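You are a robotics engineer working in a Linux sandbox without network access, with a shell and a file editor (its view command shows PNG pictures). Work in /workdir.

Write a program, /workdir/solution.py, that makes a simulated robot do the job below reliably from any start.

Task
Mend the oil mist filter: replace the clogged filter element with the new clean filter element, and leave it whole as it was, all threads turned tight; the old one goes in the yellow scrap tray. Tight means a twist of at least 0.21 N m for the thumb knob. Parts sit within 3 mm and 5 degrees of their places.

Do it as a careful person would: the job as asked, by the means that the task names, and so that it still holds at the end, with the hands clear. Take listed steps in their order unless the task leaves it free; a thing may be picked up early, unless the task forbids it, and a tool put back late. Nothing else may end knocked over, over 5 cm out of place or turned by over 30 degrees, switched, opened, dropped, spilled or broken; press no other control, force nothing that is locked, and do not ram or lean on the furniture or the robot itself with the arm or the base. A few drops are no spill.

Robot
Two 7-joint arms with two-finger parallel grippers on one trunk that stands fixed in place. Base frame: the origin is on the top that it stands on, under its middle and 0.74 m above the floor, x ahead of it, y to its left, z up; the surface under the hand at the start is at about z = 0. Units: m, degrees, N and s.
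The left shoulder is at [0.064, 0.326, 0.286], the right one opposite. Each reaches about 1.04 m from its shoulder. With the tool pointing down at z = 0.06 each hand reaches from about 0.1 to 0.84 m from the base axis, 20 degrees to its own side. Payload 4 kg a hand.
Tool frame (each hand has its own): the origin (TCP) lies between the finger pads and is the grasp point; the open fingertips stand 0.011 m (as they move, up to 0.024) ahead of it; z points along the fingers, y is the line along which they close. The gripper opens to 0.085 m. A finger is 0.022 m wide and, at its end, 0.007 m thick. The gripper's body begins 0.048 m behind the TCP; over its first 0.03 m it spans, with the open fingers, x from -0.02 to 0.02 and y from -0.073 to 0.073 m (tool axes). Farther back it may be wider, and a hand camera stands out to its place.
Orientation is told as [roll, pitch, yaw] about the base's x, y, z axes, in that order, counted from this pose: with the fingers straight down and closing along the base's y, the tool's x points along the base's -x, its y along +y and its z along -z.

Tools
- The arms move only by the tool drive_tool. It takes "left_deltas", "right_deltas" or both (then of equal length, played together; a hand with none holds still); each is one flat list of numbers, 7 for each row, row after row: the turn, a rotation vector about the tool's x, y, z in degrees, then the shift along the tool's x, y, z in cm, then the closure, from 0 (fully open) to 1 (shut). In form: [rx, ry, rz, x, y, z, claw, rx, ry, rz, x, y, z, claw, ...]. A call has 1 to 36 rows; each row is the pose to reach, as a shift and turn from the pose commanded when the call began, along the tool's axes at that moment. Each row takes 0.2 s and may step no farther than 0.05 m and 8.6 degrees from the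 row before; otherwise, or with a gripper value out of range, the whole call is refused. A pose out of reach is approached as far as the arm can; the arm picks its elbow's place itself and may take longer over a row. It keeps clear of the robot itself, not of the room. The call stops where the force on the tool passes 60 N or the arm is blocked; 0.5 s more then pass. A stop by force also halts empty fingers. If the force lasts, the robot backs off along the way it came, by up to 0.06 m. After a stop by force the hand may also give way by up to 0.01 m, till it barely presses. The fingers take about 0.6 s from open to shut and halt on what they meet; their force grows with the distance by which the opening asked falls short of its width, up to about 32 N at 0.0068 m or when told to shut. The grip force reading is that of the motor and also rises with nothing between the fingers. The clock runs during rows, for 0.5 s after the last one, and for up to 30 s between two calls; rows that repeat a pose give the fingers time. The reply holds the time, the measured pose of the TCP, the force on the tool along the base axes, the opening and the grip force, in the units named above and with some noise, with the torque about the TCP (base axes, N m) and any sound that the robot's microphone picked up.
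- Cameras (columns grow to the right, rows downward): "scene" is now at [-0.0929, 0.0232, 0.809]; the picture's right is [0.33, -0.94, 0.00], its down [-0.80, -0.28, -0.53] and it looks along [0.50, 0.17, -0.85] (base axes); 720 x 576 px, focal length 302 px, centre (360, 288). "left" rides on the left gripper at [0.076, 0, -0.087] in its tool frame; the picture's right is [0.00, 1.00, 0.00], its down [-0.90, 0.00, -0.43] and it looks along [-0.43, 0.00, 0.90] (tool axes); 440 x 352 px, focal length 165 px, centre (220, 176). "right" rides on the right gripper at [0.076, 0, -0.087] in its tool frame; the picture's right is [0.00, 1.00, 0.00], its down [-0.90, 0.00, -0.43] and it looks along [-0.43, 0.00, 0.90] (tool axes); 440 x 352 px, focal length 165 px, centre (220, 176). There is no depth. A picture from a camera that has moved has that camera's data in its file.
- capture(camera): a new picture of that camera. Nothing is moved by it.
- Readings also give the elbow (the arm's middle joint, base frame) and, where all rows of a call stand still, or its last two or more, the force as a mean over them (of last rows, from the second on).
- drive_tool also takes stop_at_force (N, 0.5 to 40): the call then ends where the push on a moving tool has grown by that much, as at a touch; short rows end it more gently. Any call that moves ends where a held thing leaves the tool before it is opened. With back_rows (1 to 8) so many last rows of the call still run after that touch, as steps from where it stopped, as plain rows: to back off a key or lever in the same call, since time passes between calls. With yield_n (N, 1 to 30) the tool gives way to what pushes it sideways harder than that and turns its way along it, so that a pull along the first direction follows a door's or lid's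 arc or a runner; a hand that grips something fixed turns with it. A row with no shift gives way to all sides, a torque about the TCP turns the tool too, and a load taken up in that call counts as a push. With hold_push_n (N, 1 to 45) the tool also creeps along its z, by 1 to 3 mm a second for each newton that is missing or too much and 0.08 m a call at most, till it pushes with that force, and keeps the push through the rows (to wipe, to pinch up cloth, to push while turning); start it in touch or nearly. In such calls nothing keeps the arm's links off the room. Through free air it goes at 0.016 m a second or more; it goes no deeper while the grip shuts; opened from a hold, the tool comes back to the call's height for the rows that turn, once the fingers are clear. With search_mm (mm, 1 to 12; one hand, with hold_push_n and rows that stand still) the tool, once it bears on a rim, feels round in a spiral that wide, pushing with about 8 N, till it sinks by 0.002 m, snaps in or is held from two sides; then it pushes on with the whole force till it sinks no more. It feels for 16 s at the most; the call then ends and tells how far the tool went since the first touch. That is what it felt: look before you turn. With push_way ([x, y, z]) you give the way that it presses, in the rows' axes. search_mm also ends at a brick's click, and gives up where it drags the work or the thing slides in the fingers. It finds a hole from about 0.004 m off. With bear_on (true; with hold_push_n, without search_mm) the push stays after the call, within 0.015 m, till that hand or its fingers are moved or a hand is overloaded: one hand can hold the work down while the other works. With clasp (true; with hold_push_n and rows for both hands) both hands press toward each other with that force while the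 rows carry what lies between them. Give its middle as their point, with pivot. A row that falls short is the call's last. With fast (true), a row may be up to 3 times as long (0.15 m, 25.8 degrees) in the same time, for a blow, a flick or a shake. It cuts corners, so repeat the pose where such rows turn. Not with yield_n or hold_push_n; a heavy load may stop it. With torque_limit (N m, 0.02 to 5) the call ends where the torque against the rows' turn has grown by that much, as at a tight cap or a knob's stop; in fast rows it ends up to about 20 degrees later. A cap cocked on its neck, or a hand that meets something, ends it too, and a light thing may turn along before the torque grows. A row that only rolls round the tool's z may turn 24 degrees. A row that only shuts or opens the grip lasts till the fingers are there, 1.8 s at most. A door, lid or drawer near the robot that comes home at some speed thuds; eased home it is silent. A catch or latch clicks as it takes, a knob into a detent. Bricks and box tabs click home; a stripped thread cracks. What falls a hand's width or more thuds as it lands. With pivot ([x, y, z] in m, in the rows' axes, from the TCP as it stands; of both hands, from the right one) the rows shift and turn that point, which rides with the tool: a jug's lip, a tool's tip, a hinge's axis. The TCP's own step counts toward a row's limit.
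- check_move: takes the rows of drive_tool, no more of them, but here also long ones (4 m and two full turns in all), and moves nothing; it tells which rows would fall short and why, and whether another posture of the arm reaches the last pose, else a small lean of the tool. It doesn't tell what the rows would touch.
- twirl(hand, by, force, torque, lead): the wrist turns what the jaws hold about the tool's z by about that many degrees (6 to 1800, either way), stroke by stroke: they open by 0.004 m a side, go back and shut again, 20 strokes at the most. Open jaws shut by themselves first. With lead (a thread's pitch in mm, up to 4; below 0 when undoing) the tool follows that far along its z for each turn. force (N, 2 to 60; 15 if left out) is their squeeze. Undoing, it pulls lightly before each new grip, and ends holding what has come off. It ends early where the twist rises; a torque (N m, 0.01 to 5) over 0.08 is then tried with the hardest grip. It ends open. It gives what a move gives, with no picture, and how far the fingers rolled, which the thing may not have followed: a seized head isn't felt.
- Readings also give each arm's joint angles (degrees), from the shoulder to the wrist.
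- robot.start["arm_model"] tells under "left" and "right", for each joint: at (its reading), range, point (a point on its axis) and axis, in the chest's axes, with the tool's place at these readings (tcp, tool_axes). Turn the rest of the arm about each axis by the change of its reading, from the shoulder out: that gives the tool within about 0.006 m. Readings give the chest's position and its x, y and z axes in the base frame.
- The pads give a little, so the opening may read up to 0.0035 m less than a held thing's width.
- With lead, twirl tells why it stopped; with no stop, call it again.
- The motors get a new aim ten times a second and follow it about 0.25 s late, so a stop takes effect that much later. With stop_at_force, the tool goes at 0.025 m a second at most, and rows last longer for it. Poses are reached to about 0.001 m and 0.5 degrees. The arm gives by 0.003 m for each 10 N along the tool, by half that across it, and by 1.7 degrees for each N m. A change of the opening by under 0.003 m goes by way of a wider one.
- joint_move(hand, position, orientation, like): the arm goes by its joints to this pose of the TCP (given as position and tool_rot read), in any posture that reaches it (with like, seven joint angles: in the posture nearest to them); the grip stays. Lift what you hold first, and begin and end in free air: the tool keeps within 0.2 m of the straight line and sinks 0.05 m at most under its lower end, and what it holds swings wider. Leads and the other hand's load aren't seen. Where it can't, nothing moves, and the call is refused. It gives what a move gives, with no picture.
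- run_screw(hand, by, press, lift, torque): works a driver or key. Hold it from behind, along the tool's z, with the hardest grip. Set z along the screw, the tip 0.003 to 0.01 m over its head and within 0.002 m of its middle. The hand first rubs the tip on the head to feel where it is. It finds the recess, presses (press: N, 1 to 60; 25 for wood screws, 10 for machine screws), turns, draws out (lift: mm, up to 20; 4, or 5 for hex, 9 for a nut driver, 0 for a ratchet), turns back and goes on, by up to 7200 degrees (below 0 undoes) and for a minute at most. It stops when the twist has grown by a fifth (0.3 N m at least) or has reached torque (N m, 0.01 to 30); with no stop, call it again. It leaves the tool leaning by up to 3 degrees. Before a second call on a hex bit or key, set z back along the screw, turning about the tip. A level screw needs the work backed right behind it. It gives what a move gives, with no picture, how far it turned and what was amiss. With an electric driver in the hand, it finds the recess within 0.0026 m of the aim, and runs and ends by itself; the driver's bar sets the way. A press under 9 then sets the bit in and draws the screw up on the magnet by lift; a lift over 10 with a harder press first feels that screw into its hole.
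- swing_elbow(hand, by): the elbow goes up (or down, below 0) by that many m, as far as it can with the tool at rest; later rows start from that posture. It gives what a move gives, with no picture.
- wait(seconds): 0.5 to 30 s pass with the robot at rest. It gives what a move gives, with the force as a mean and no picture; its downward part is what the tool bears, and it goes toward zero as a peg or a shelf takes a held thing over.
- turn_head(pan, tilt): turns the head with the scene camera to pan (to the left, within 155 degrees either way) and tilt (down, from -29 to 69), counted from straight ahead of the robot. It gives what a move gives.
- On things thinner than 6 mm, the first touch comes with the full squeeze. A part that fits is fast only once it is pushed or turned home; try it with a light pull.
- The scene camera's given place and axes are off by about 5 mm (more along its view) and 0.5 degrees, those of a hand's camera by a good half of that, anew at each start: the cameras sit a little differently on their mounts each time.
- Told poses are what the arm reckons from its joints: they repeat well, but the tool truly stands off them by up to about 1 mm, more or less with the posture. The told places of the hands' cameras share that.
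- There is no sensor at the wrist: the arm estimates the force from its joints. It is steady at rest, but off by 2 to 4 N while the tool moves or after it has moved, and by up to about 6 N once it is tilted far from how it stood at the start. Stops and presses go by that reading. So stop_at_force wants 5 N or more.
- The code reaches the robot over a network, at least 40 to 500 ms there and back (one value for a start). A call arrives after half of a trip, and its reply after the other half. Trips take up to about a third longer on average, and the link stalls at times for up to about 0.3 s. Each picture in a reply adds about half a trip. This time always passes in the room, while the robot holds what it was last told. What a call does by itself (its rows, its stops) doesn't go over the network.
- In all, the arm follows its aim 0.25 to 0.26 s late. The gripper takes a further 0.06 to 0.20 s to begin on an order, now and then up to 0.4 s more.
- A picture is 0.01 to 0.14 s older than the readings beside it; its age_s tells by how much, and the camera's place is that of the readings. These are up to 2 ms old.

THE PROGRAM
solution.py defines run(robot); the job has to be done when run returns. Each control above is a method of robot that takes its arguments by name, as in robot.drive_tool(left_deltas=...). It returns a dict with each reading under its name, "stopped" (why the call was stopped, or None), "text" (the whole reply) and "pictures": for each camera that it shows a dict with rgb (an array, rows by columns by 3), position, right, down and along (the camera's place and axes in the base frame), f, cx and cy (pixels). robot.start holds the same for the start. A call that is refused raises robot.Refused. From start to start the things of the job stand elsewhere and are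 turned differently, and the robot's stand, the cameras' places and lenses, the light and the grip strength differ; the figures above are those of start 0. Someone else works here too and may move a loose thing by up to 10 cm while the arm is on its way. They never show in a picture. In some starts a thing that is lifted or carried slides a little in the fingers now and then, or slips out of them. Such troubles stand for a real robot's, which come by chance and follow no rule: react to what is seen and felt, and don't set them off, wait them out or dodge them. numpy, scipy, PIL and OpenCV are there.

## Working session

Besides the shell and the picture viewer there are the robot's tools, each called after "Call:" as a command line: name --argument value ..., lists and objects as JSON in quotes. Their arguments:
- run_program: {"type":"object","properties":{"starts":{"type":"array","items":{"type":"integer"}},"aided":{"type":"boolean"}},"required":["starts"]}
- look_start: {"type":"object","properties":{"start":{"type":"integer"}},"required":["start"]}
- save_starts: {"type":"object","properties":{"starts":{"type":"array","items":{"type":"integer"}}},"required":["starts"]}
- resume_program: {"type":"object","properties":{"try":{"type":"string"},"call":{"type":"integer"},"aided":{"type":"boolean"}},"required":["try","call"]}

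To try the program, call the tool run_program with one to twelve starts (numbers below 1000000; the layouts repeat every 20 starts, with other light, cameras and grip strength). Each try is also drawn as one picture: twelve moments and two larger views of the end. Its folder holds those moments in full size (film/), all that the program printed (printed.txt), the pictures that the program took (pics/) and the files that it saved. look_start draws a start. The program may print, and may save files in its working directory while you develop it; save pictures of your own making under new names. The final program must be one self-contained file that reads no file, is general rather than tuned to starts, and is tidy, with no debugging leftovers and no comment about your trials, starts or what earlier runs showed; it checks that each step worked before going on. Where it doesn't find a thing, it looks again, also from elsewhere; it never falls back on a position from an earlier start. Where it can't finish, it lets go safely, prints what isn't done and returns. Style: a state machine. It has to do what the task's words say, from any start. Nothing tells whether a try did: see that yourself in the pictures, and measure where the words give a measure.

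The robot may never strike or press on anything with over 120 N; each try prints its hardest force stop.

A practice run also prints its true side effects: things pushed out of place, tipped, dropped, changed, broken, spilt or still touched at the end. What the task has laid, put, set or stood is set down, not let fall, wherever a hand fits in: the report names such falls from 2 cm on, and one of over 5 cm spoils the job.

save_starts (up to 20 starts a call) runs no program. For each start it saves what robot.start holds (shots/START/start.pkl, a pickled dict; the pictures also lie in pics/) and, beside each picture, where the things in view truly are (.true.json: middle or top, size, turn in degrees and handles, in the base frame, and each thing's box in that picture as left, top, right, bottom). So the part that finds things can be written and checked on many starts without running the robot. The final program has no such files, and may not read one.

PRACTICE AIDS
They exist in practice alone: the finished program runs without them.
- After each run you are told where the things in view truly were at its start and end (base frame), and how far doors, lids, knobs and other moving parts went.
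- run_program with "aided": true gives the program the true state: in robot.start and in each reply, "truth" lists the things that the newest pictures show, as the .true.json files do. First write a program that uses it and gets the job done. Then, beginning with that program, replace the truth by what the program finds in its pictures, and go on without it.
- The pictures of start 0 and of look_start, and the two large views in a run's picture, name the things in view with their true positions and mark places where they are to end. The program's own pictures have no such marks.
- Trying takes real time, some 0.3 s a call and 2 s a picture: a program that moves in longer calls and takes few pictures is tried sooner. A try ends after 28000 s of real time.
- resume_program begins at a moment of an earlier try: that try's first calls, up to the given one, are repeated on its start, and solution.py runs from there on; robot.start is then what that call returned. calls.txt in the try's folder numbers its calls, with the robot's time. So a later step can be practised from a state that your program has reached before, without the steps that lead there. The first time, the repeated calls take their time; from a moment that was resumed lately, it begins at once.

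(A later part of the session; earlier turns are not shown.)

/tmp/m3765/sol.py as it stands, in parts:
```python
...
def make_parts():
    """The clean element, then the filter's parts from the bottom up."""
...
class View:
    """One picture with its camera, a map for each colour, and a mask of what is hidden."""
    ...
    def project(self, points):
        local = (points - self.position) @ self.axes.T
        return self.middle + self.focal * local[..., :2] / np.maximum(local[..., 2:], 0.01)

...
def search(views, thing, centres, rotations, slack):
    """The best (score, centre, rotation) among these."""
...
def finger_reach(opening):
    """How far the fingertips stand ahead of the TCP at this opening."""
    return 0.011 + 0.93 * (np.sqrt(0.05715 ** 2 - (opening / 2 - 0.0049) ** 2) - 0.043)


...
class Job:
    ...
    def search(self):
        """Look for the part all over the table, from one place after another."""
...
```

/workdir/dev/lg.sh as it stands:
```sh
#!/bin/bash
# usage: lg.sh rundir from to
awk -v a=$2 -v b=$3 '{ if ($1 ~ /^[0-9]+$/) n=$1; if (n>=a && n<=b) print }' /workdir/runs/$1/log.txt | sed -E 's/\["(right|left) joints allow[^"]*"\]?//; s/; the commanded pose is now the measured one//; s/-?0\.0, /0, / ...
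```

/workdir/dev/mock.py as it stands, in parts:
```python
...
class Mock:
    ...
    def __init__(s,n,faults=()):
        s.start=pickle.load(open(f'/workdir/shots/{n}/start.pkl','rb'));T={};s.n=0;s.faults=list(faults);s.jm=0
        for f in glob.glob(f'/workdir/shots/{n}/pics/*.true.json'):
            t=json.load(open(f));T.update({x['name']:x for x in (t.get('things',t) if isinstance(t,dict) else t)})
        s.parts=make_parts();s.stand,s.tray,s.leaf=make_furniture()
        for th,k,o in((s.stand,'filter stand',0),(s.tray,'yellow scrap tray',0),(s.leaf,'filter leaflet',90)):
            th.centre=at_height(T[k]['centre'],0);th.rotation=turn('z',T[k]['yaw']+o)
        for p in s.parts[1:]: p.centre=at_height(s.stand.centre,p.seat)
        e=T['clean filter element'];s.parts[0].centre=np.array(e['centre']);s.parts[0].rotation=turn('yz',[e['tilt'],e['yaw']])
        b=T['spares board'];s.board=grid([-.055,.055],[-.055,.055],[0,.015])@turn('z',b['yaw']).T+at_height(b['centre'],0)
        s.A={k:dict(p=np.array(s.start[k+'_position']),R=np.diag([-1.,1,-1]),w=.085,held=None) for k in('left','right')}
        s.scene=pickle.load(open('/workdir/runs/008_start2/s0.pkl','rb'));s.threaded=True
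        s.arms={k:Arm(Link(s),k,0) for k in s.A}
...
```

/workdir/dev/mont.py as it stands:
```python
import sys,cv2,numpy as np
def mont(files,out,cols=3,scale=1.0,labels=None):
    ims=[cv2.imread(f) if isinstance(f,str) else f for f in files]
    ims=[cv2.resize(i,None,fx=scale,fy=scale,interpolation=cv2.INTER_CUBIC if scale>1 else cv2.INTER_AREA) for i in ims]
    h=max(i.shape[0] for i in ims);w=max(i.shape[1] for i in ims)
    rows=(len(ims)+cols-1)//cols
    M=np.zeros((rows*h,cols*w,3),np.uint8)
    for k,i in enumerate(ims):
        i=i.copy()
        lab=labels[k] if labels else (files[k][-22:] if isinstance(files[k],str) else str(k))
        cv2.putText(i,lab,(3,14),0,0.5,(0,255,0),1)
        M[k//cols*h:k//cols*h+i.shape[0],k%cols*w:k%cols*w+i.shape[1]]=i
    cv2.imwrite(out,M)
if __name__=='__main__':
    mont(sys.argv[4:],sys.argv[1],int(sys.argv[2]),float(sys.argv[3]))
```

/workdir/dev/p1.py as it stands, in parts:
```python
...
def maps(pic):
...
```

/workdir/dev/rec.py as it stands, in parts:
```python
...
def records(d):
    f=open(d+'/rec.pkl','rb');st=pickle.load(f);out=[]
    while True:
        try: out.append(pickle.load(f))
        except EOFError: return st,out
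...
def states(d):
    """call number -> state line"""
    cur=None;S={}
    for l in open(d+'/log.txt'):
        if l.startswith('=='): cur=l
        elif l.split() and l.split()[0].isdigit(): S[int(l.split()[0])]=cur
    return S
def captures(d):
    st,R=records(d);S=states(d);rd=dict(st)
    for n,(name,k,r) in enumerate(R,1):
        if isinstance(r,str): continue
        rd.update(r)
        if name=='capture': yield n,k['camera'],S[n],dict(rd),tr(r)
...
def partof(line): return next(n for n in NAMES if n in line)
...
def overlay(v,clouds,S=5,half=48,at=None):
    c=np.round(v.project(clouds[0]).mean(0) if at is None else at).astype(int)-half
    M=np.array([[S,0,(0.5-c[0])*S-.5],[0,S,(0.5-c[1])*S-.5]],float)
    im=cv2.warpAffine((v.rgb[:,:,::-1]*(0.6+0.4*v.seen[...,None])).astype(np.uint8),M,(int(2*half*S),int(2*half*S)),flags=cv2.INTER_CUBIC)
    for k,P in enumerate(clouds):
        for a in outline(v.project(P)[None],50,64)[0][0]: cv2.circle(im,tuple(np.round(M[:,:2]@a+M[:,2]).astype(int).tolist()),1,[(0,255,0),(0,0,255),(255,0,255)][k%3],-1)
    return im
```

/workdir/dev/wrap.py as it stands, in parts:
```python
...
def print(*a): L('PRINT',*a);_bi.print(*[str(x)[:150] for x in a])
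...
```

```bash
cd /workdir; for n in 2 7 8 10 11 16 18; do echo "## $n"; grep -E "^(do [6-9]|do 10|twirl|loaded|free|probe|start)|^ +(thumb knob|filter stand)" runs/008_start$n/log.txt | sed -E 's/rt .*\] \[([^]]*)\] F/[\1] F/; s/ gf .* j \[[^]]*\]//; s/\["right joints[^"]*"\]//; s/; the commanded.*//' | awk '/^probe/{match($0,/T \[[^]]*\]/);t=substr($0,RSTART,RLENGTH);n=split(t,a,",");printf "%s ",a[n];next}{print}' | cut -c1-200; done
```

```text
## 2
sta[0.0, -0.3, 127.9] F [-1.6, -1.9, 2.5] T [-0.02, 0.27, -0.06] w 0.03  
do 6 [-0.2, -0.2, 128.3] F [-2.7, -0.5, 1.0] T [0.04, 0.08, 0.03] w 0.0308  
do 7 [0.0, -0.2, 128.0] F [-2.8, -2.0, 1.6] T [0.11, -0.08, -0.05] w 0.0316  
do 8 [-0.2, 0.1, -52.2] F [0.8, 0.5, 3.1] T [-0.49, 0.25, -0.08] w 0.0296 stopped in row 5 (right hand): the torque grew by the amount asked
loaded [-0.2, 0.1, -51.6] F [0.1, 0.7, -0.3] T [0.26, -0.14, 0.05] w 0.0296  
free [-0.2, 0.1, -51.6] F [1.1, 0.8, 0.0] T [-0.11, 0.28, 0.05] w 0.0452  
     filter stand [0.194, 0.116, 0.073] [0.13, 0.13, 0.145] -62.0 0 [0.0, 0.145]
     thumb knob [0.194, 0.116, 0.146] [0.032, 0.032, 0.019] -119.0 0 [0.137, 0.156]
 -0.17]  0.0]  -0.19]  -0.09]  -0.1]  -0.09]  -0.04]  -0.16]  0.06] free [0.2, 0.4, -3.8] F [0.1, -0.2, 0.9] T [0.11, 0.04, 0.05] w 0.0456  
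     filter stand [0.194, 0.116, 0.073] [0.13, 0.13, 0.145] -62.0 0 [0.0, 0.145]
     thumb knob [0.194, 0.116, 0.146] [0.032, 0.032, 0.019] -119.0 0 [0.137, 0.156]
## 7
sta[-0.2, -0.2, 124.9] F [1.5, -2.5, 0.2] T [0.11, 0.41, -0.02] w 0.0299  
do 6 [-0.1, -0.1, 125.0] F [-0.4, -2.2, 0.1] T [0.3, 0.21, -0.09] w 0.0315  
twirl [0.0, -0.2, -114.3] F [0.2, -0.6, -0.6] T [0.18, 0.18, 0.02] w 0.0439 the twist at the wrist rose to the torque asked for ['fingers rolled: 299.0', 'strokes: 4']
loaded [0.0, -0.2, -114.3] F [0.2, -0.8, -0.7] T [0.17, 0.14, 0.03] w 0.0439  
free [0.0, -0.2, -114.3] F [0.2, -0.7, -0.8] T [0.17, 0.14, 0.02] w 0.0453  
     filter stand [0.239, 0.161, 0.073] [0.13, 0.13, 0.145] -82.0 0 [0.0, 0.145]
     thumb knob [0.239, 0.161, 0.146] [0.032, 0.032, 0.019] -150.0 0 [0.137, 0.156]
 -0.17]  0.05]  0.17]  0.18]  0.07]  0.15]  -0.06]  0.03]  -0.13] free [-0.1, -0.2, -66.3] F [-0.1, -0.9, 1.2] T [0.3, 0.29, -0.09] w 0.0453  
     filter stand [0.239, 0.161, 0.073] [0.13, 0.13, 0.145] -82.0 0 [0.0, 0.145]
     thumb knob [0.239, 0.161, 0.146] [0.032, 0.032, 0.019] -161.0 0 [0.137, 0.156]
## 8
sta[-0.1, -0.1, 126.0] F [2.0, 0.5, 0.5] T [0.31, 0.2, -0.03] w 0.0296  
do 6 [-0.1, -0.3, 126.3] F [2.1, 1.5, -0.7] T [0.16, 0.15, 0.11] w 0.0316  
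twirl [0.1, 0.1, -129.9] F [1.9, 1.9, 0.4] T [-0.2, 0.31, 0.0] w 0.0445 the twist at the wrist rose to the torque asked for ['fingers rolled: 312.0', 'strokes: 4']
loaded [0.1, 0.1, -129.9] F [1.5, 2.3, 0.0] T [-0.22, 0.27, -0.04] w 0.0445  
free [0.1, 0.1, -129.9] F [1.7, 1.6, -0.2] T [-0.17, 0.32, -0.1] w 0.0445  
     filter stand [0.236, 0.19, 0.073] [0.13, 0.13, 0.145] -136.0 0 [0.0, 0.145]
     thumb knob [0.236, 0.19, 0.146] [0.032, 0.032, 0.019] 161.0 0 [0.137, 0.156]
 0.07]  0.02]  -0.12]  -0.07]  -0.06]  -0.21]  -0.08]  -0.17]  -0.15] free [0.1, 0.1, -82.3] F [1.9, 0.2, 2.0] T [0.07, 0.4, 0.08] w 0.0449  
     filter stand [0.236, 0.19, 0.073] [0.13, 0.13, 0.145] -136.0 0 [0.0, 0.145]
     thumb knob [0.236, 0.19, 0.146] [0.032, 0.032, 0.019] 160.0 0 [0.137, 0.156]
## 10
sta[-0.4, -0.6, 128.5] F [1.6, 1.4, 1.5] T [0.04, 0.02, -0.25] w 0.0316  
do 6 [0.0, 0.0, 128.6] F [2.8, 0.7, -0.5] T [-0.17, -0.18, -0.12] w 0.0296  
twirl [-0.1, 0.0, -113.2] F [1.0, -0.1, -0.2] T [-0.07, 0.03, -0.05] w 0.0467 the twist at the wrist rose to the torque asked for ['fingers rolled: 299.0', 'strokes: 4']
loaded [-0.1, 0.0, -113.2] F [1.1, 0.0, -0.3] T [-0.1, 0.04, -0.04] w 0.0467  
free [-0.1, 0.0, -113.2] F [1.3, -0.1, -0.2] T [-0.11, 0.06, -0.03] w 0.0452  
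     filter stand [0.227, 0.23, 0.073] [0.13, 0.13, 0.145] -47.0 0 [0.0, 0.145]
     thumb knob [0.227, 0.23, 0.146] [0.032, 0.032, 0.019] -131.0 0 [0.137, 0.156]
 0.07]  0.06]  0.24]  0.12]  -0.02]  0.1]  0.17]  0.28]  0.22] free [0.1, 0.1, -65.1] F [-0.5, -0.1, -1.1] T [0.06, -0.31, 0.11] w 0.0452  
     filter stand [0.227, 0.23, 0.073] [0.13, 0.13, 0.145] -47.0 0 [0.0, 0.145]
     thumb knob [0.227, 0.23, 0.146] [0.032, 0.032, 0.019] -134.0 0 [0.137, 0.156]
## 11
     filter stand [0.274, 0.145, 0.073] [0.13, 0.13, 0.145] -39.0 0 [0.0, 0.145]
     thumb knob [0.34, 0.009, 0.01] [0.032, 0.032, 0.019] -106.0 0 [0.0, 0.019]
     filter stand [0.274, 0.145, 0.073] [0.13, 0.13, 0.145] -39.0 0 [0.0, 0.145]
     thumb knob [0.34, 0.009, 0.01] [0.032, 0.032, 0.019] -106.0 0 [0.0, 0.019]
     filter stand [0.274, 0.145, 0.073] [0.13, 0.13, 0.145] -39.0 0 [0.0, 0.145]
     thumb knob [0.34, 0.009, 0.01] [0.032, 0.032, 0.019] -106.0 0 [0.0, 0.019]
## 16
sta[-0.2, -0.2, 124.0] F [0.5, -1.7, 2.1] T [0.23, -0.22, 0.08] w 0.0293  
do 6 [-0.1, -0.2, 123.9] F [-0.4, 0.4, 5.0] T [-0.23, -0.25, 0.01] w 0.0315  
twirl [0.0, 0.1, -133.7] F [0.2, 0.9, -0.6] T [-0.12, -0.28, 0.05] w 0.0445 the twist at the wrist rose to the torque asked for ['fingers rolled: 310.0', 'strokes: 4']
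loaded [0.0, 0.1, -133.7] F [-0.2, 1.2, -0.5] T [-0.16, -0.34, 0.01] w 0.0445  
free [0.0, 0.1, -133.7] F [-0.4, 1.4, -0.3] T [-0.19, -0.36, 0.01] w 0.0445  
     filter stand [0.244, 0.15, 0.073] [0.13, 0.13, 0.145] -144.0 0 [0.0, 0.145]
     thumb knob [0.244, 0.15, 0.146] [0.032, 0.032, 0.019] 157.0 0 [0.137, 0.156]
 -0.2]  -0.16]  0.15]  0.14]  0.12]  -0.23]  -0.15]  -0.08]  -0.1] free [-0.2, 0.1, -85.7] F [0.2, 1.4, 3.0] T [-0.1, -0.12, -0.06] w 0.0447  
     filter stand [0.244, 0.15, 0.073] [0.13, 0.13, 0.145] -144.0 0 [0.0, 0.145]
     thumb knob [0.244, 0.15, 0.146] [0.032, 0.032, 0.019] 159.0 0 [0.137, 0.156]
## 18
sta[0.1, -0.2, 116.3] F [-1.2, -6.0, -2.2] T [-0.08, -0.05, 0.07] w 0.0295  
do 6 [-0.2, -0.1, 116.8] F [-1.3, -3.4, 0.7] T [-0.24, 0.0, 0.13] w 0.0317  
twirl [-0.1, 0.2, -147.0] F [-0.9, 0.7, 0.3] T [-0.15, -0.24, 0.02] w 0.0446 the twist at the wrist rose to the torque asked for ['fingers rolled: 334.0', 'strokes: 4']
loaded [-0.1, 0.2, -147.0] F [-0.9, 0.7, 0.2] T [-0.17, -0.23, 0.07] w 0.0446  
free [-0.1, 0.2, -147.0] F [-1.0, 0.8, 0.6] T [-0.19, -0.27, 0.05] w 0.0446  
     filter stand [0.36, 0.225, 0.073] [0.13, 0.13, 0.145] -52.0 0 [0.0, 0.145]
     thumb knob [0.36, 0.225, 0.146] [0.032, 0.032, 0.019] -125.0 0 [0.137, 0.156]
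 0.03]  0.11]  0.1]  0.08]  -0.28]  0.01]  0.01]  -0.15]  -0.08] free [-0.2, 0.1, -99.2] F [0.5, 0.3, 0.3] T [0.02, -0.11, 0.02] w 0.0446  
     filter stand [0.36, 0.225, 0.073] [0.13, 0.13, 0.145] -52.0 0 [0.0, 0.145]
     thumb knob [0.36, 0.225, 0.146] [0.032, 0.032, 0.019] -124.0 0 [0.137, 0.156]
```

```bash
cd /workdir; ls runs | tr '\n' ' '; cat dev/e7.py; d=$(ls -d runs/007* runs/009* | head -1); for d in runs/009_start1; do sed -E 's/rt .*\] \[([^]]*)\] F/[\1] F/; s/ gf .* j \[[^]]*\]//; s/\["right joints[^"]*"\]//; s/; the commanded.*//' $d/log.txt | cut -c1-170 | head -90; done
```

```text
002_start0 003_start0 004_start0 005_start0 005_start3 005_start5 006_start1 006_start14 006_start15 006_start5 006_start6 006_start9 007_start13 007_start9 008_start0 008_start10 008_start11 008_start12 008_start13 008_start16 008_start18 008_start2 008_start3 008_start4 008_start7 008_start8 009_start1 009_start17 009_start19 009_start9 010_start0 010_start1 010_start14 010_start15 010_start17 010_start19 010_start2 010_start3 010_start4 010_start5 010_start6 010_start9 Z=np.array([0,0,1.])
def ori(h,t=0): return rpy(0,0,h-180)@Rot.from_euler('y',t,degrees=True).as_matrix()
def run(robot):
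    L=Arm(robot,'left');A=Arm(robot,'right');T=truth(robot.start)
    c=np.array(T['filter stand']['centre']);c[2]=0
    A.go([A.p[0],A.p[1],0.26]);jm(A,[0.38,-0.24,0.24],16-180)
    u=(L.p-SH['left'])*[1,1,0];u/=np.linalg.norm(u);q=SH['left']+0.28*u;q[2]=0.26
    L.go(q);jm(L,[0.22,0.60,0.26],59-180);L.show('park')
    robot.turn_head(pan=10,tilt=64);A.snap('s0','scene');L.snap('l0');A.snap('r0')
    h=azim('right',c);A.go(c+0.24*Z,ori(h));A.snap('cal0');A.go(c+0.18*Z);A.snap('cal1');roll(A,100);A.snap('cal2');roll(A,-200);A.snap('cal3');A.show('wound')
    A.take(robot.swing_elbow(hand='right',by=0.3));A.show('swung')
    def st(tag):
        t=truth(robot.capture(camera='right'));print(tag,'knob',wrap(t['thumb knob']['yaw']-t['filter stand']['yaw']),'stand',t['filter stand']['yaw']-T['filter stand']['yaw'],'Tz',A.r['right_wrist_torque'][2],'w',A.w,A.r['right_gripper_force'],A.r['stopped'],[l for l in A.r['text'].split('\n') if 'sound' in l or 'rolled' in l])
    A.go(c+0.162*Z,claw=0.45,step=0.02);A.take(robot.wait(seconds=0.6));st('free')
    if c[1]<0.1:
        A.grip(1)
        for k in range(16):
            roll(A,12);A.take(robot.wait(seconds=0.6));st(12*k+12)
    else:
        for tq in (0.15,0.21,0.3,0.4,0.5,0.7,1.0):
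            A.take(robot.twirl(hand='right',by=120,lead=1.0,force=20,torque=tq));A.sync();st(tq)
    A.width(0.045);A.take(robot.wait(seconds=0.6));st('free');A.go(c+0.19*Z,claw=0)
park [-0.2, 0.0, -121.0] F [0.5, -0.7, 0.2] T [0.17, 0.12, 0.02] w 0.0851  
wound [0.1, -0.1, -11.6] F [1.2, 0.4, 0.5] T [0.11, 0.2, -0.11] w 0.0851  
swung [0.0, -0.1, -11.7] F [-0.1, -0.6, -1.3] T [0.21, 0.07, -0.15] w 0.0851  ['right hand out of reach, approached as far as the arm can: row 1']
free knob 0.0 stand 0.0 Tz -0.07 w 0.0474 0.0 None []
0.15 knob -11.0 stand 0.0 Tz -0.32 w 0.0477 0.0 the twist at the wrist rose to the torque asked for ['fingers rolled: 2.0']
0.21 knob -20.0 stand 0.0 Tz -0.01 w 0.0477 0.0 the twist at the wrist rose to the torque asked for ['fingers rolled: 1.0']
0.3 knob -32.0 stand 0.0 Tz -0.18 w 0.0477 0.1 the twist at the wrist rose to the torque asked for ['fingers rolled: 2.0']
0.4 knob -38.0 stand 0.0 Tz -0.1 w 0.0474 0.0 the twist at the wrist rose to the torque asked for ['fingers rolled: 22.0']
0.5 knob -45.0 stand 0.0 Tz -0.09 w 0.0444 0.0 the twist at the wrist rose to the torque asked for ['fingers rolled: 1.0']
0.7 knob -58.0 stand 0.0 Tz -0.26 w 0.0444 0.1 the twist at the wrist rose to the torque asked for ['fingers rolled: 1.0']
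1.0 knob -73.0 stand 0.0 Tz -0.11 w 0.044 0.1 None ['fingers rolled: 120.0']
free knob -73.0 stand 0.0 Tz -0.09 w 0.0451 0.0 None []
```

```bash
cd /workdir; for d in runs/010*; do echo "# $d"; awk '/^== STUDY/{s=1;c="";next} s&&/capture/{c=$0} s&&/^==/{print substr(c,1,90); print "      ",$0; s=0; if($2=="STUDY")s=1}' $d/log.txt | sed 's/ stand .*//; s/  */ /g; s/filter element//' | paste - - | grep -v RECOVER| cut -c1-200; done; dev/lg.sh 010_start17 268 282 190
```

```text
# runs/010_start0
27 capture left true [0.408, 0.378, 0.028] [0.0, 0.056] tilt 0 yaw -168.0	 == APPROACH clean  TABLE [0.4068 0.3773 0.028 ] [0. 0. 1.]
119 capture right true [0.258, 0.086, 0.131] [0.126, 0.137] tilt 0 yaw -46.0	 == APPROACH vent hood TABLE [0.2576 0.0856 0.1296] [0. 0. 1.]
142 capture right true [0.413, 0.01, 0.006] [0.0, 0.011] tilt 0 yaw -56.0	 == APPROACH vent hood TABLE [0.4119 0.0093 0.0028] [-0.1345 -0.1095 0.9849]
252 capture right true [0.424, 0.252, 0.005] [0.0, 0.009] tilt 0 yaw -67.0	 == APPROACH seal disc ROD [0.4232 0.2525 0.0045] [0. 0. 1.]
408 capture right true [0.368, -0.146, 0.032] [0.004, 0.06] tilt 0 yaw -75.0	 == SEARCH clogged  TRAY [ 0.359 -0.1406 0.0493] [-0.3289 0.1022 0.9388]
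417 capture right true [0.368, -0.146, 0.032] [0.004, 0.06] tilt 0 yaw -75.0	 == APPROACH clogged  TRAY [ 0.3708 -0.1499 0.0298] [ 0.1544 -0.1499 0.9766]
# runs/010_start1
30 capture left true [0.376, 0.346, 0.02] [-0.005, 0.046] tilt 90 yaw -107.0	 == APPROACH clean  TABLE [0.3773 0.3469 0.0208] [-0.9648 0.2602 0.0377]
49 capture left true [0.243, 0.432, 0.036] [0.009, 0.062] tilt 91 yaw -88.0	 == APPROACH clean  TABLE [0.2428 0.4337 0.0352] [-0.9969 -0.0665 0.041 ]
74 capture right true [0.434, 0.118, 0.021] [-0.009, 0.051] tilt 90 yaw -59.0	 == APPROACH clean  TABLE [0.4342 0.1185 0.0212] [0.8499 0.5233 0.0616]
227 capture right true [0.411, 0.199, 0.005] [0.0, 0.009] tilt 0 yaw -146.0	 == APPROACH seal disc TABLE [0.4107 0.1989 0.0074] [ 0.1008 -0.2426 0.9649]
# runs/010_start14
# runs/010_start15
27 capture right true [0.239, 0.196, 0.028] [0.0, 0.056] tilt 0 yaw 157.0	 == APPROACH clean  TABLE [0.239 0.1961 0.028 ] [0. 0. 1.]
# runs/010_start17
29 capture left true [0.231, 0.392, 0.028] [0.0, 0.056] tilt 0 yaw 3.0	 == APPROACH clean  TABLE [0.2285 0.3937 0.028 ] [0. 0. 1.]
284 capture right true [0.364, -0.097, 0.006] [0.0, 0.011] tilt 0 yaw -145.0	 == APPROACH vent hood ROD [ 0.3638 -0.0966 0.0055] [0. 0. 1.]
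# runs/010_start19
29 capture left true [0.278, 0.375, 0.043] [0.015, 0.071] tilt 0 yaw 128.0	 == APPROACH clean  TABLE [0.2794 0.3744 0.044 ] [0. 0. 1.]
51 capture left true [0.352, -0.015, 0.028] [0.0, 0.056] tilt 0 yaw 45.0	 == APPROACH clean  TABLE [ 0.3529 -0.0159 0.028 ] [0. 0. 1.]
287 capture right true [0.449, -0.268, 0.008] [0.0, 0.016] tilt 0 yaw -136.0	 == APPROACH charcoal disc ROD [ 0.4496 -0.2674 0.008 ] [0. 0. 1.]
# runs/010_start2
29 capture left true [0.299, 0.448, 0.043] [0.015, 0.071] tilt 0 yaw -43.0	 == APPROACH clean  TABLE [0.2958 0.4464 0.044 ] [0. 0. 1.]
48 capture left true [0.292, 0.382, 0.043] [0.015, 0.071] tilt 0 yaw -65.0	 == APPROACH clean  TABLE [0.2881 0.3834 0.044 ] [0. 0. 1.]
141 capture right true [0.194, 0.115, 0.131] [0.126, 0.137] tilt 0 yaw -62.0	 == APPROACH vent hood TABLE [0.1941 0.1138 0.1305] [0. 0. 1.]
# runs/010_start3
29 capture left true [0.256, 0.322, 0.028] [0.0, 0.056] tilt 0 yaw 55.0	 == APPROACH clean  TABLE [0.2588 0.3181 0.028 ] [0. 0. 1.]
288 capture right true [0.354, -0.157, 0.006] [0.0, 0.011] tilt 0 yaw -75.0	 == APPROACH vent hood ROD [ 0.3543 -0.1575 0.0055] [0. 0. 1.]
# runs/010_start4
29 capture left true [0.214, 0.401, 0.028] [0.0, 0.056] tilt 0 yaw -70.0	 == APPROACH clean  TABLE [0.2168 0.4006 0.032 ] [0. 0. 1.]
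# runs/010_start5
27 capture right true [0.325, 0.221, 0.028] [0.0, 0.056] tilt 0 yaw -88.0	 == APPROACH clean  TABLE [0.3241 0.2213 0.028 ] [0. 0. 1.]
354 capture right true [0.302, -0.166, 0.032] [0.004, 0.06] tilt 0 yaw -99.0	 == SEARCH clogged  TRAY [ 0.3017 -0.1666 0.0336] [-0.3118 0.1284 0.9414]
365 capture right true [0.302, -0.166, 0.032] [0.004, 0.06] tilt 0 yaw -99.0	 == SEARCH clogged  TRAY [ 0.2933 -0.1629 0.0496] [-0.3296 0.1428 0.9333]
376 capture right true [0.302, -0.166, 0.032] [0.004, 0.06] tilt 0 yaw -99.0	 == APPROACH clogged  TRAY [ 0.3067 -0.1681 0.033 ] [ 0.2288 -0.0694 0.971 ]
# runs/010_start6
29 capture left true [0.332, 0.448, 0.028] [0.0, 0.056] tilt 0 yaw 12.0	 == APPROACH clean  TABLE [0.3324 0.4522 0.032 ] [0. 0. 1.]
# runs/010_start9
29 capture right true [0.15, 0.24, 0.028] [0.0, 0.056] tilt 0 yaw -142.0	 == SEARCH clean  TABLE [-0.2002 -0.256 0.0291] [ 0.9996 0.0004 -0.0293]
40 capture right true [0.15, 0.24, 0.028] [0.0, 0.056] tilt 0 yaw -142.0	 == APPROACH clean  TABLE [0.1492 0.2398 0.028 ] [0. 0. 1.]
243 capture right true [0.323, -0.137, 0.029] [-0.011, 0.069] tilt 90 yaw -145.0	 == APPROACH filter housing ROD [ 0.3223 -0.1377 0.0277] [-0.582 0.813 0.0158]
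298 capture right true [0.332, 0.18, 0.038] [0.0, 0.076] tilt 0 yaw 20.0	 == APPROACH filter housing ROD [0.3284 0.1783 0.038 ] [0. 0. 1.]
360 capture right true [0.255, 0.203, 0.006] [0.0, 0.011] tilt 0 yaw -68.0	 == APPROACH vent hood ROD [0.2534 0.2027 0.0055] [0. 0. 1.]
268 R drive ([0.03,-0.22,34.42,-15.61,25.57,0.06,0.0],10) -> t 505 [0.4202,-0.0597,0.1886] [-0.3,0,-143.0] F [-0.1,-0.2,-0.1] Tz -0.04 w 0.0853 j3 -4 
269 capture right true [0.419,-0.06,0.006] [0,0.011] tilt 0 yaw -143.0 stand [0.227,0.169] -108.0
270 R drive ([-0.5,-0.1,0.02,-0.14,-0.05,12.24,0.0],5) -> t 507 [0.4181,-0.0591,0.0656] [0.3,-0.4,-142.9] F [0.1,1.0,0.7] Tz 0.09 w 0.0853 j3 -3 
271 capture right true [0.419,-0.06,0.006] [0,0.011] tilt 0 yaw -143.0 stand [0.227,0.169] -108.0
== GRASP vent hood ROD [ 0.4197 -0.0594 0.0055] [-0.0007 0.0038 1. ] stand [0.227 0.1703 0. ] hold None rt 752
272 R drive ([0.1,0.3,0.12,0.13,0.1,2.74,0.11],3) -> t 509 [0.42,-0.0598,0.0385] [0.5,-0.1,-142.9] F [-0.5,0.1,0.6] Tz 0.06 w 0.0764 j3 -2 
273 R drive ([0.3,0,0.12,0,-0.07,1.73,0.11],5) saf=8 -> t 511 [0.4198,-0.0586,0.0212] [0,0.2,-142.8] F [0.3,-0.2,0.6] Tz 0.18 w 0.0764 j3 -3 
274 R drive ([0,0,0,0,0,0,1.0],1) -> t 512 [0.4212,-0.0587,0.024] [0,0.4,-143.3] F [1.2,-1.4,7.2] Tz 0.04 w 0.0 j3 -3 
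PRINT In grasp: the vent hood is not in the fingers
== RECOVER vent hood ROD [ 0.4197 -0.0594 0.0055] [-0.0007 0.0038 1. ] stand [0.227 0.1703 0. ] hold None rt 756
275 R wait seconds=1.5 -> t 514 [0.4212,-0.0587,0.024] [0.1,0.4,-143.3] F [1.2,-1.2,7.3] Tz 0.06 w 0.0 j3 -3 
276 R drive ([0,0,0,0,0,0,0.11],1) -> t 516 [0.4215,-0.0587,0.0241] [-0.1,0.1,-143.3] F [0.4,0.3,1.1] Tz 0.03 w 0.0764 j3 -3 
277 R drive ([0,0,0,0.03,-0.03,-16.59,0.11],6) saf=15 -> t 524 [0.4196,-0.0584,0.1876] [-0.1,0.2,-143.3] F [-0.6,0.5,0.2] Tz 0.15 w 0.0764 j3 -4 
278 R drive ([0,-0.1,0,0.14,0.14,-0.24,0.11],1) saf=15 -> t 524 [0.4216,-0.0584,0.1895] [-0.1,0.1,-143.3] F [-0.7,0.3,0.2] Tz 0.17 w 0.0764 j3 -4 
== STUDY vent hood ROD [ 0.4197 -0.0594 0.0055] [-0.0007 0.0038 1. ] stand [0.227 0.1703 0. ] hold None rt 769
279 R drive ([-0.1,-0.1,-0.28,-9.18,7.01,-0.08,0.0],4) -> t 526 [0.39,-0.1703,0.1902] [0,0.1,-143.2] F [0.4,0.1,0.9] Tz 0.07 w 0.0853 j3 -3 
280 capture right true [0.364,-0.097,0.006] [0,0.011] tilt 0 yaw -145.0 stand [0.227,0.169] -108.0
281 R drive ([0,-0.1,-0.18,-0.01,-14.07,0.02,0.0],5) -> t 528 [0.3048,-0.0583,0.1901] [0,0,-142.7] F [0,-0.1,-0.4] Tz 0.04 w 0.0853 j3 -9 
282 capture right true [0.364,-0.097,0.006] [0,0.011] tilt 0 yaw -145.0 stand [0.227,0.169] -108.0
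```

```bash
cd /workdir; cat > dev/t9.py <<'EOF'
from rec import *
# usage: glob regex(state line) colour maxn
import re
P={p.name:p for p in make_parts()};ims=[];labs=[]
for d in sorted(glob.glob(sys.argv[1])):
    sel=[c for c in captures(d) if re.search(sys.argv[2],c[2]) and c[1]!='scene' and partof(c[2]) in c[4]]
    for n,cam,s,rd,T in [sel[int(k)] for k in sys.argv[3].split(',') if len(sel)>abs(int(k))-(int(k)<0)]:
        part=P[partof(s)];x=T[part.name];v=View(rd['pictures'][cam],np.zeros(6),[]);c=part.corners+x['centre']
        half=int(np.ptp(v.project(c),axis=0).max()*.75)+2;S=120/half
        a=overlay(v,[],S,half,v.project(c).mean(0));v.rgb=np.dstack([v.maps[part.colour]*255]*3);b=overlay(v,[c],S,half)
        ims.append(np.vstack([a,b]));labs.append(f'{d[9:]} {n}')
mont(ims[:24],'v/a.png',8,labels=labs)
EOF
python dev/t9.py 'runs/010*' 'APPROACH clean' 1,-1; cp v/a.png v/b.png;  python dev/t9.py 'runs/010*' 'clogged' 0,2,3
```

```text
(no output)
```

View /workdir/v/b.png

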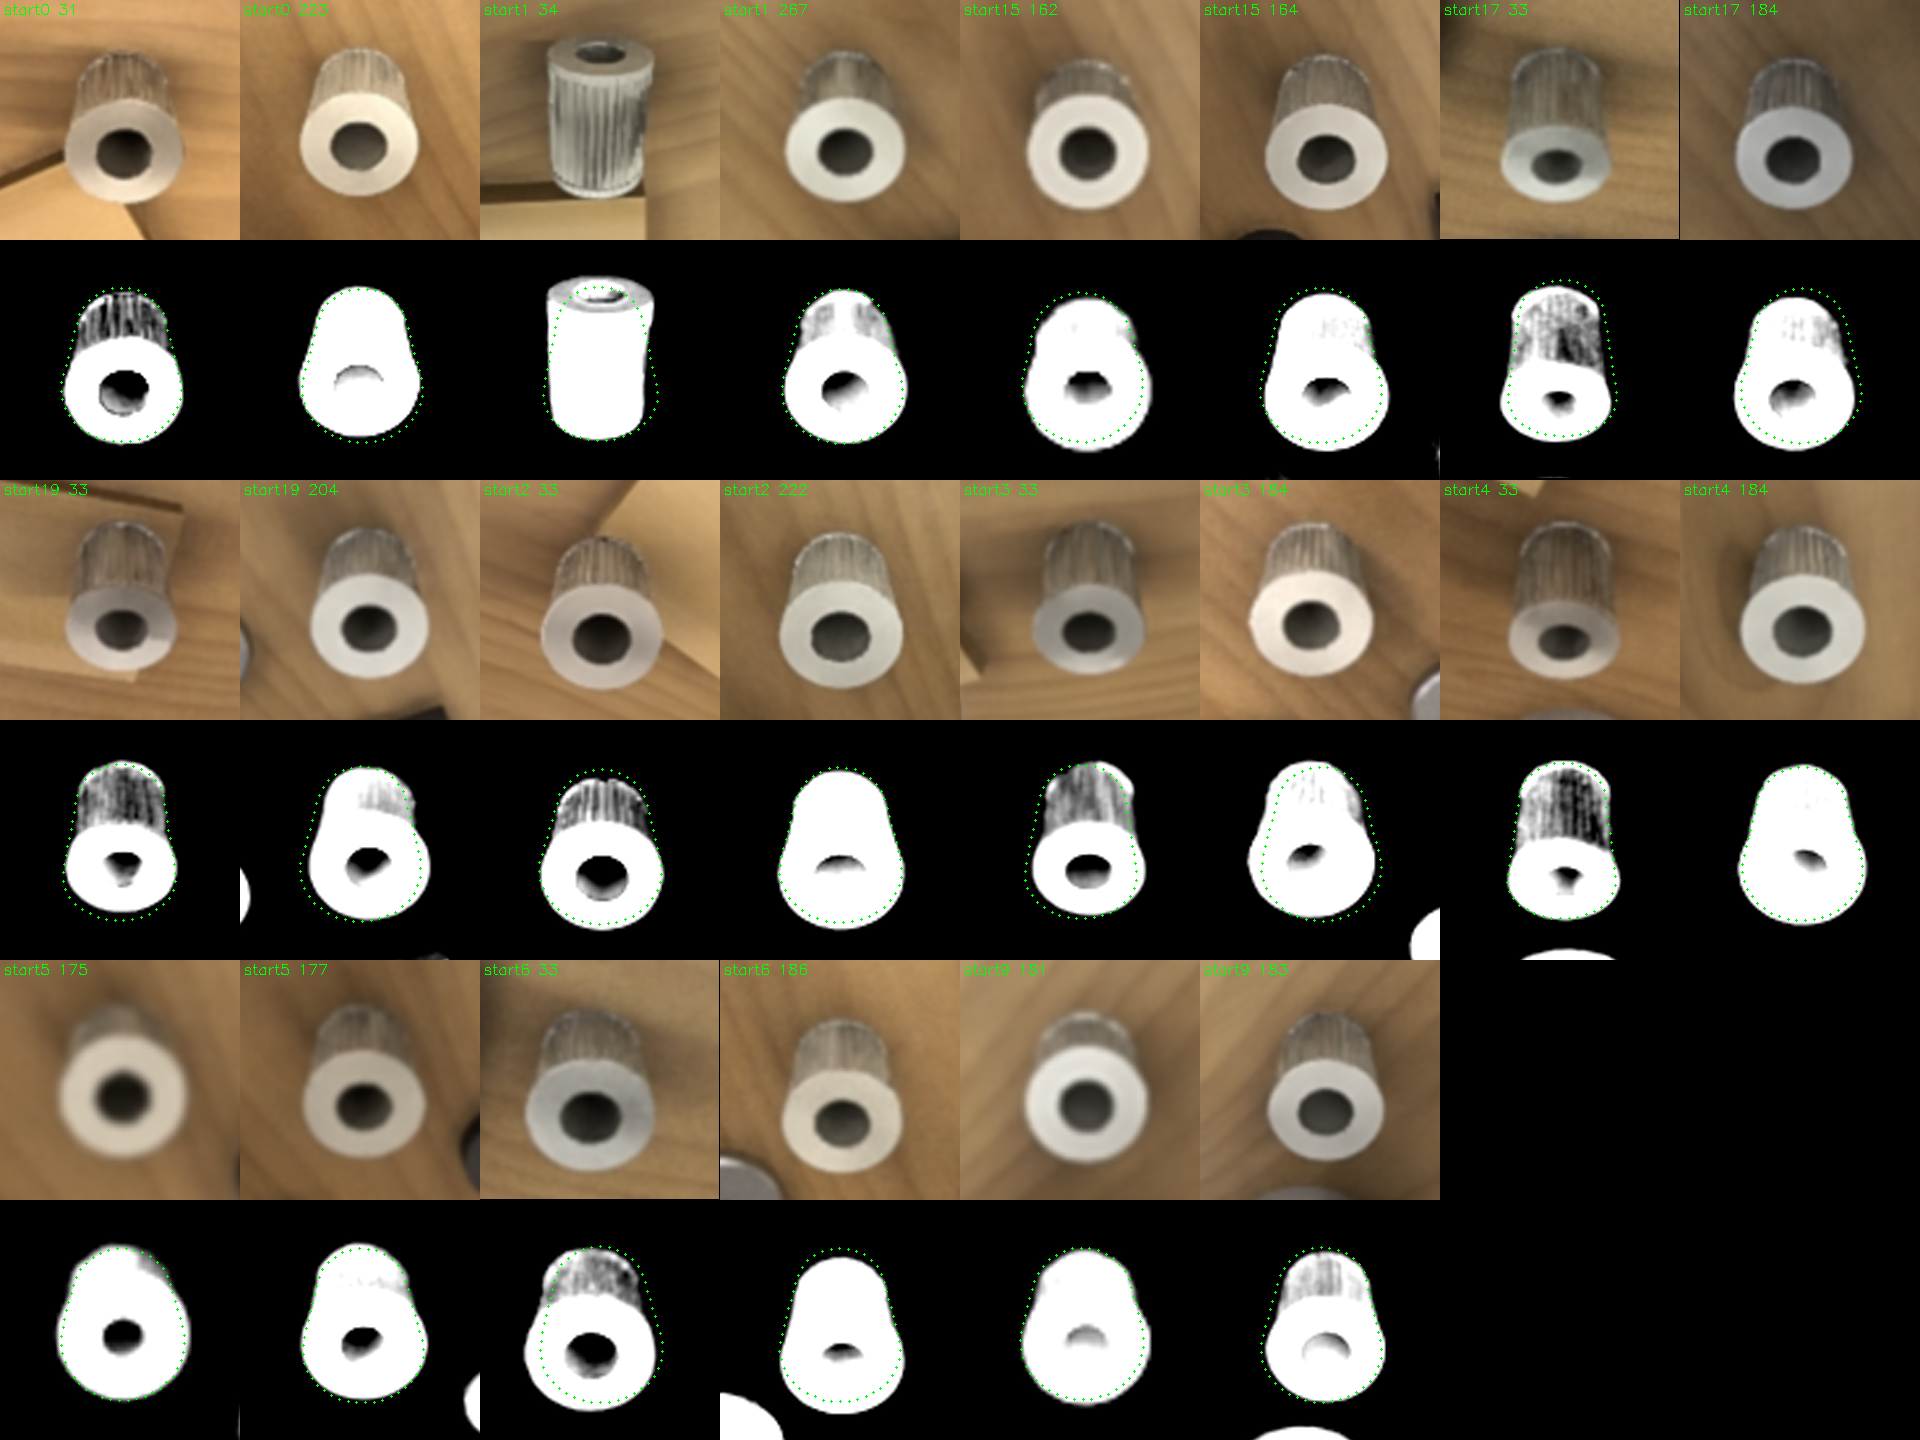

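View /workdir/v/a.png

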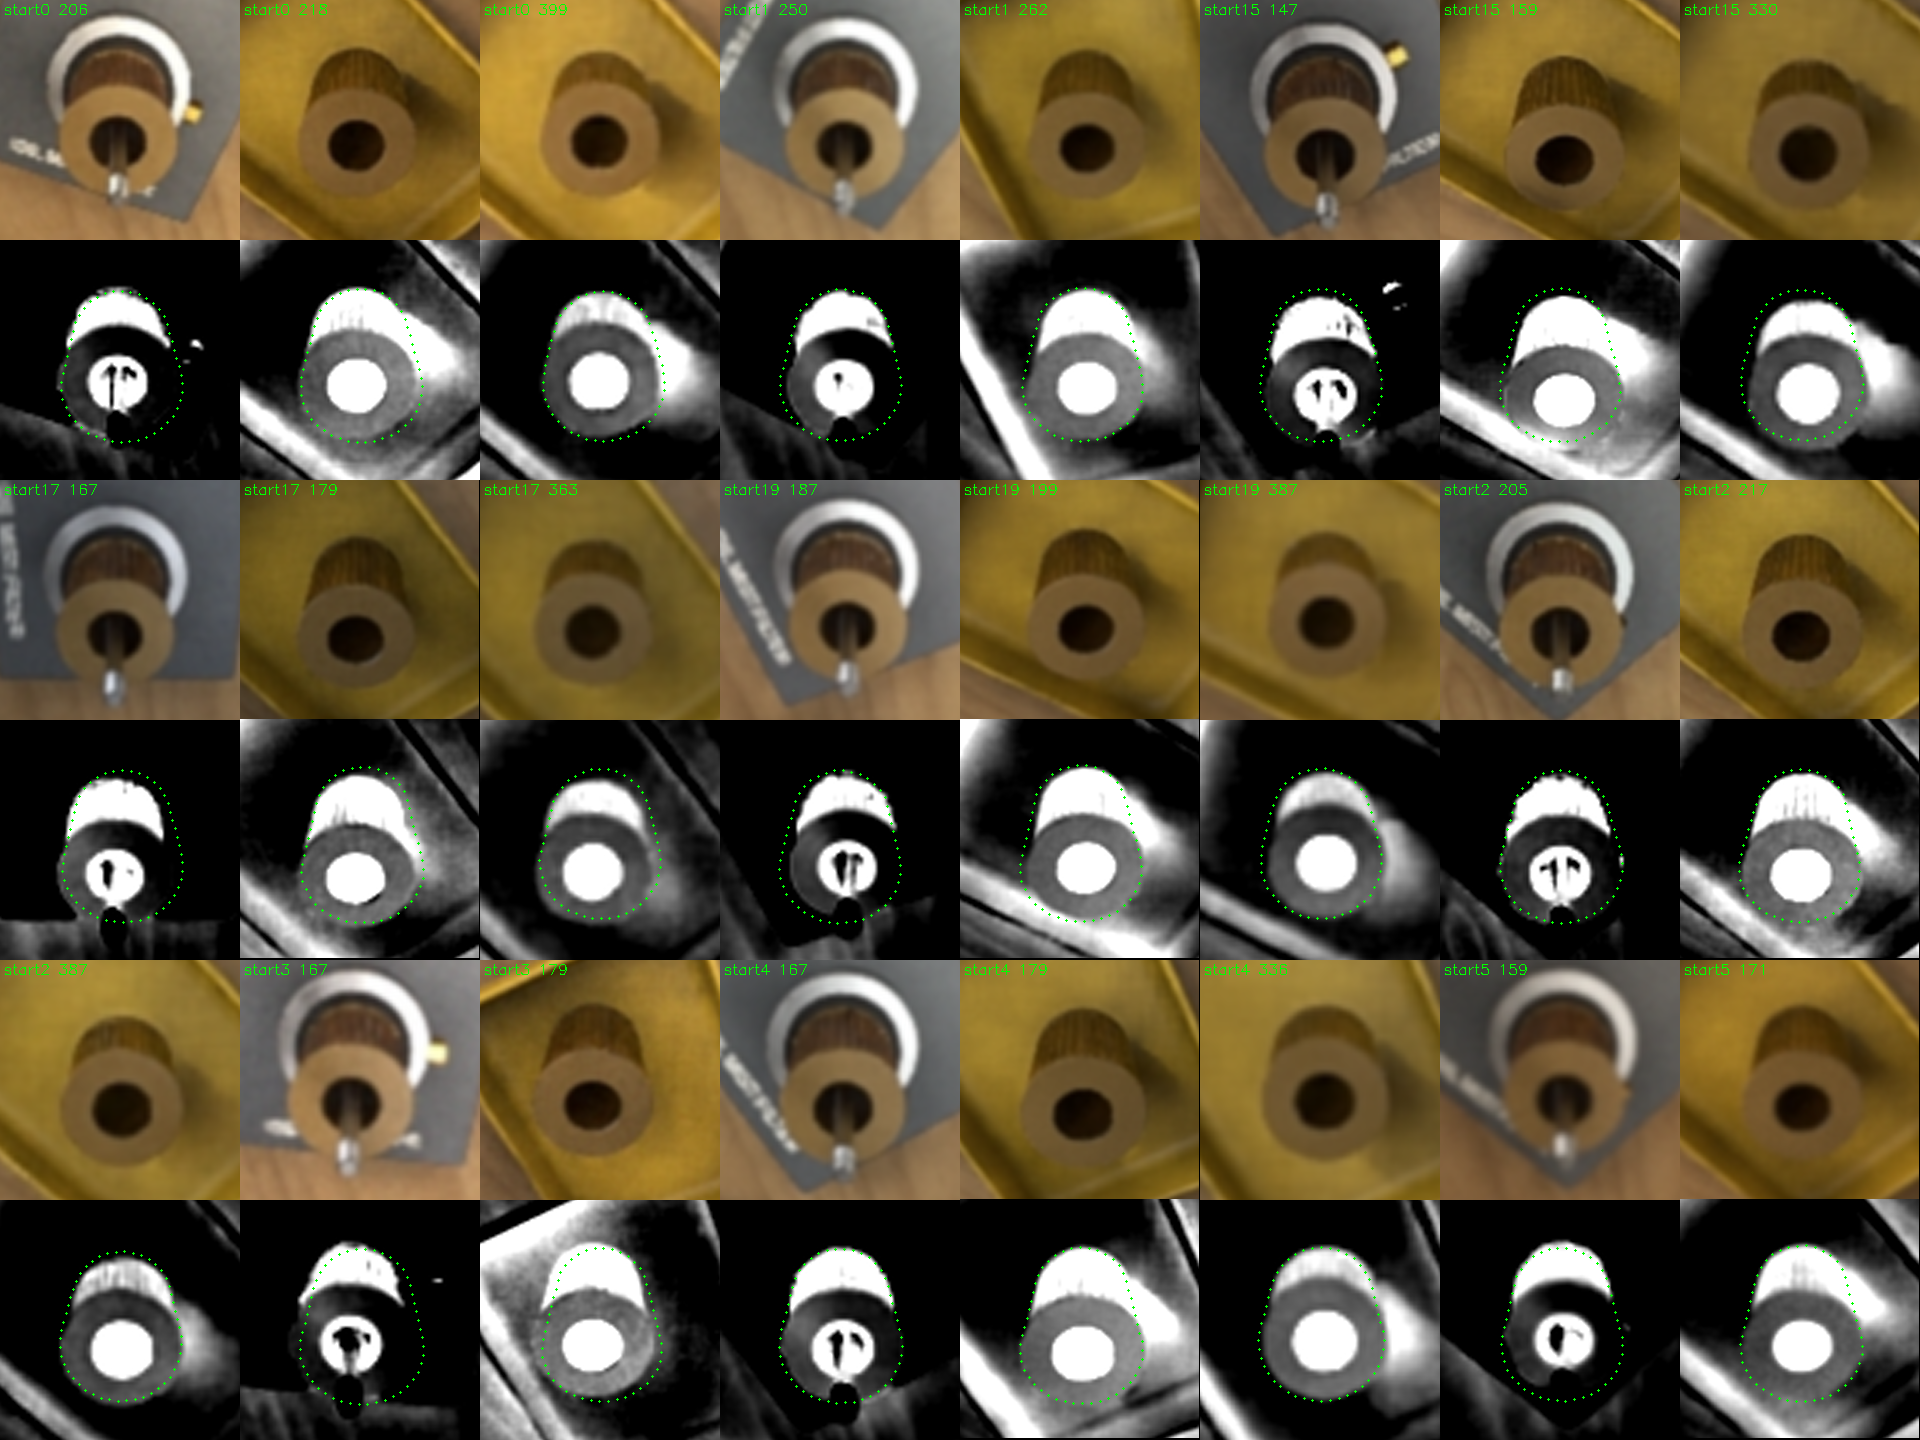

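```bash
cd /workdir; cat > dev/t10.py <<'EOF'
from rec import *
import collections
P={p.name:p for p in make_parts()};E=collections.defaultdict(list);M=collections.defaultdict(list);W=collections.defaultdict(list)
for d in sorted(glob.glob(sys.argv[1])):
    st,R=records(d);S=states(d)
    for n,(name,k,r) in enumerate(R,1):
        if isinstance(r,str) or n not in S or name!='drive_tool' or 'FINISH' in S[n]: continue
        p=P[partof(S[n])]
        if 'CHECK_SEAT' in S[n] and k.get('stop_at_force')==5: E[p.name].append((r['right_position'][2]-(p.seat+p.height/2+finger_reach(.018)))*1e3)
        if 'MOUNT' in S[n] and k.get('stop_at_force')==5:
            h=float(S[n].split('hold [')[1].split(']')[0].split()[2]);M[p.name].append((r['right_position'][2]-h-p.seat)*1e3)
        if 'GRASP' in S[n] and k.get('right_deltas',[0])[-1]==1: W[p.name].append((r['right_grip_width']-p.diameter)*1e3)
for D in(E,M,W):
    for k,v in D.items(): print(k[:12],np.array(v))
    print()
EOF
python dev/t10.py 'runs/010*'; grep -A6 "APPROACH filter housing ROD\|APPROACH charcoal disc ROD" runs/010_start4/log.txt | grep -v drive | cut -c1-170
```

```text
clean filter [ 0.2 -0.   0.6  0.4  0.2 -0.   0.2  0.7  0.1  0.8 -0. ]
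seal disc [ 0.2  0.4  0.3  0.6  0.1  0.4  0.5  0.1  0.9 -0. ]
filter housi [-0.   0.4  0.2  0.3  0.1  0.3  0.6 -0.   0.6 -0.2]
charcoal dis [ 0.1  0.3  0.3  0.2 -0.   0.3  0.6 -0.1  0.6 -0.2]
vent hood [ 0.1  0.6  0.3  0.3 -0.2  0.4  0.4 -0.1  0.9 -0.3]
thumb knob [ 0.1  0.5  0.3  0.5 -0.   0.5 -0.1  0.5 -0.2]

clean filter [-0.1  7.3  0.2  0.2 -0.3  3.1  3.3  3.5  3.4  3.9  0.   0.3 -0.1  0.   0.5  0.2]
seal disc [ 0.2 34.9 -1.  -0.7 -0.9 -0.9 42.5 -0.1  0.5  0.1 -0.  42.5  0.1  0.1 42.4 -0.1  0.2 43.6  0.3]
filter housi [33.5 -0.1 33.3 -0.1  0.3 33.7  0.1 32.2 -0.1 33.5  0.1 33.7  0.1 32.7 -0.1 86.8  0.5 33.5 -0.3]
charcoal dis [-0.1 -0.1  0.   0.1 -0.1 -0.2 -0.2 -0.1  0.4 -0.2]
vent hood [ 0.2  0.1 -0.1 -0.1  3.   0.4 -4.4 -5.5 -0.1  0.  13.2  0.1]
thumb knob [ 5.7  5.8  5.2  5.7  5.   7.5  6.5  7.9 -1.5  5.7  5.1  5.7  5.3]

vent hood [  0.    0.   -1.2  -1.2   0.1   0.    0.    0.1 -58.    0.1   0.1   0.1   0.    0.    0.   -0.4  -1.2  -0.4   0.1   0.1   0.    0.   -0.1  -0.1   0.    0.    0. ]
charcoal dis [-0.7 -0.7  0.   0.   0.   0.   0.  -0.5 -0.5 -1.6 -1.6 -0.4 -0.4 -0.1 -0.1 -1.5 -0.4 -0.7 -0.7 -1.2 -1.6]
filter housi [ 0.   0.  -0.3 -0.4 -0.4  0.1  0.1  0.1  0.1  0.   0.  -0.4 -1.2 -0.3 -0.3  0.   0.  -0.1 -0.1  0.   0.  -0.8  0. ]
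seal disc [-3.1 -0.8 -1.1 -3.3 -3.7 -2.   0.1  0.   0.  -3.3 -3.3  0.   0.  -0.4 -0.4 -1.1 -3.   0.1  0.1 -3.4 -3.4  0.   0. ]
clogged filt [-0.8  0.2  0.   0.1 -0.4 -1.6 -0.4  0.1 -1.1 -0.4 -1.2]
clean filter [ 0.  -1.3 -1.3 -0.4 -0.4 -1.3 -0.8 -1.2  0.1  0.  -0.1 -1.2]
thumb knob [-0.3 -1.4  0.3 -0.2  0.6 -1.4 -1.4 -1.4  0.9 -1.6 -1.4]

== APPROACH filter housing ROD [ 0.4805 -0.2315  0.038 ] [-0.0021  0.0013  1.    ] stand [0.3059 0.1159 0.    ] hold None rt 635
226   capture right true [0.48, -0.231, 0.038] [0.0, 0.076] tilt 0 yaw -135.0 stand [0.306, 0.116] -87.0
== APPROACH filter housing ROD [ 0.4805 -0.2315  0.038 ] [-0.0021  0.0013  1.    ] stand [0.3059 0.1159 0.    ] hold None rt 639
228   capture right true [0.48, -0.231, 0.038] [0.0, 0.076] tilt 0 yaw -135.0 stand [0.306, 0.116] -87.0
230   capture right true [0.48, -0.231, 0.038] [0.0, 0.076] tilt 0 yaw -135.0 stand [0.306, 0.116] -87.0
== GRASP filter housing ROD [ 0.4803 -0.2317  0.038 ] [-0.0021  0.0013  1.    ] stand [0.3059 0.1159 0.    ] hold None rt 642
--
== APPROACH charcoal disc ROD [ 0.52   -0.1306  0.008 ] [-0.0021  0.0048  1.    ] stand [0.3059 0.1159 0.    ] hold None rt 694
252   capture right true [0.521, -0.13, 0.008] [0.0, 0.016] tilt 0 yaw -125.0 stand [0.306, 0.116] -87.0
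== APPROACH charcoal disc ROD [ 0.52   -0.1306  0.008 ] [-0.0021  0.0048  1.    ] stand [0.3059 0.1159 0.    ] hold None rt 698
254   capture right true [0.521, -0.13, 0.008] [0.0, 0.016] tilt 0 yaw -125.0 stand [0.306, 0.116] -87.0
256   capture right true [0.521, -0.13, 0.008] [0.0, 0.016] tilt 0 yaw -125.0 stand [0.306, 0.116] -87.0
== GRASP charcoal disc ROD [ 0.5199 -0.1304  0.008 ] [-0.0021  0.0048  1.    ] stand [0.3059 0.1159 0.    ] hold None rt 703
```

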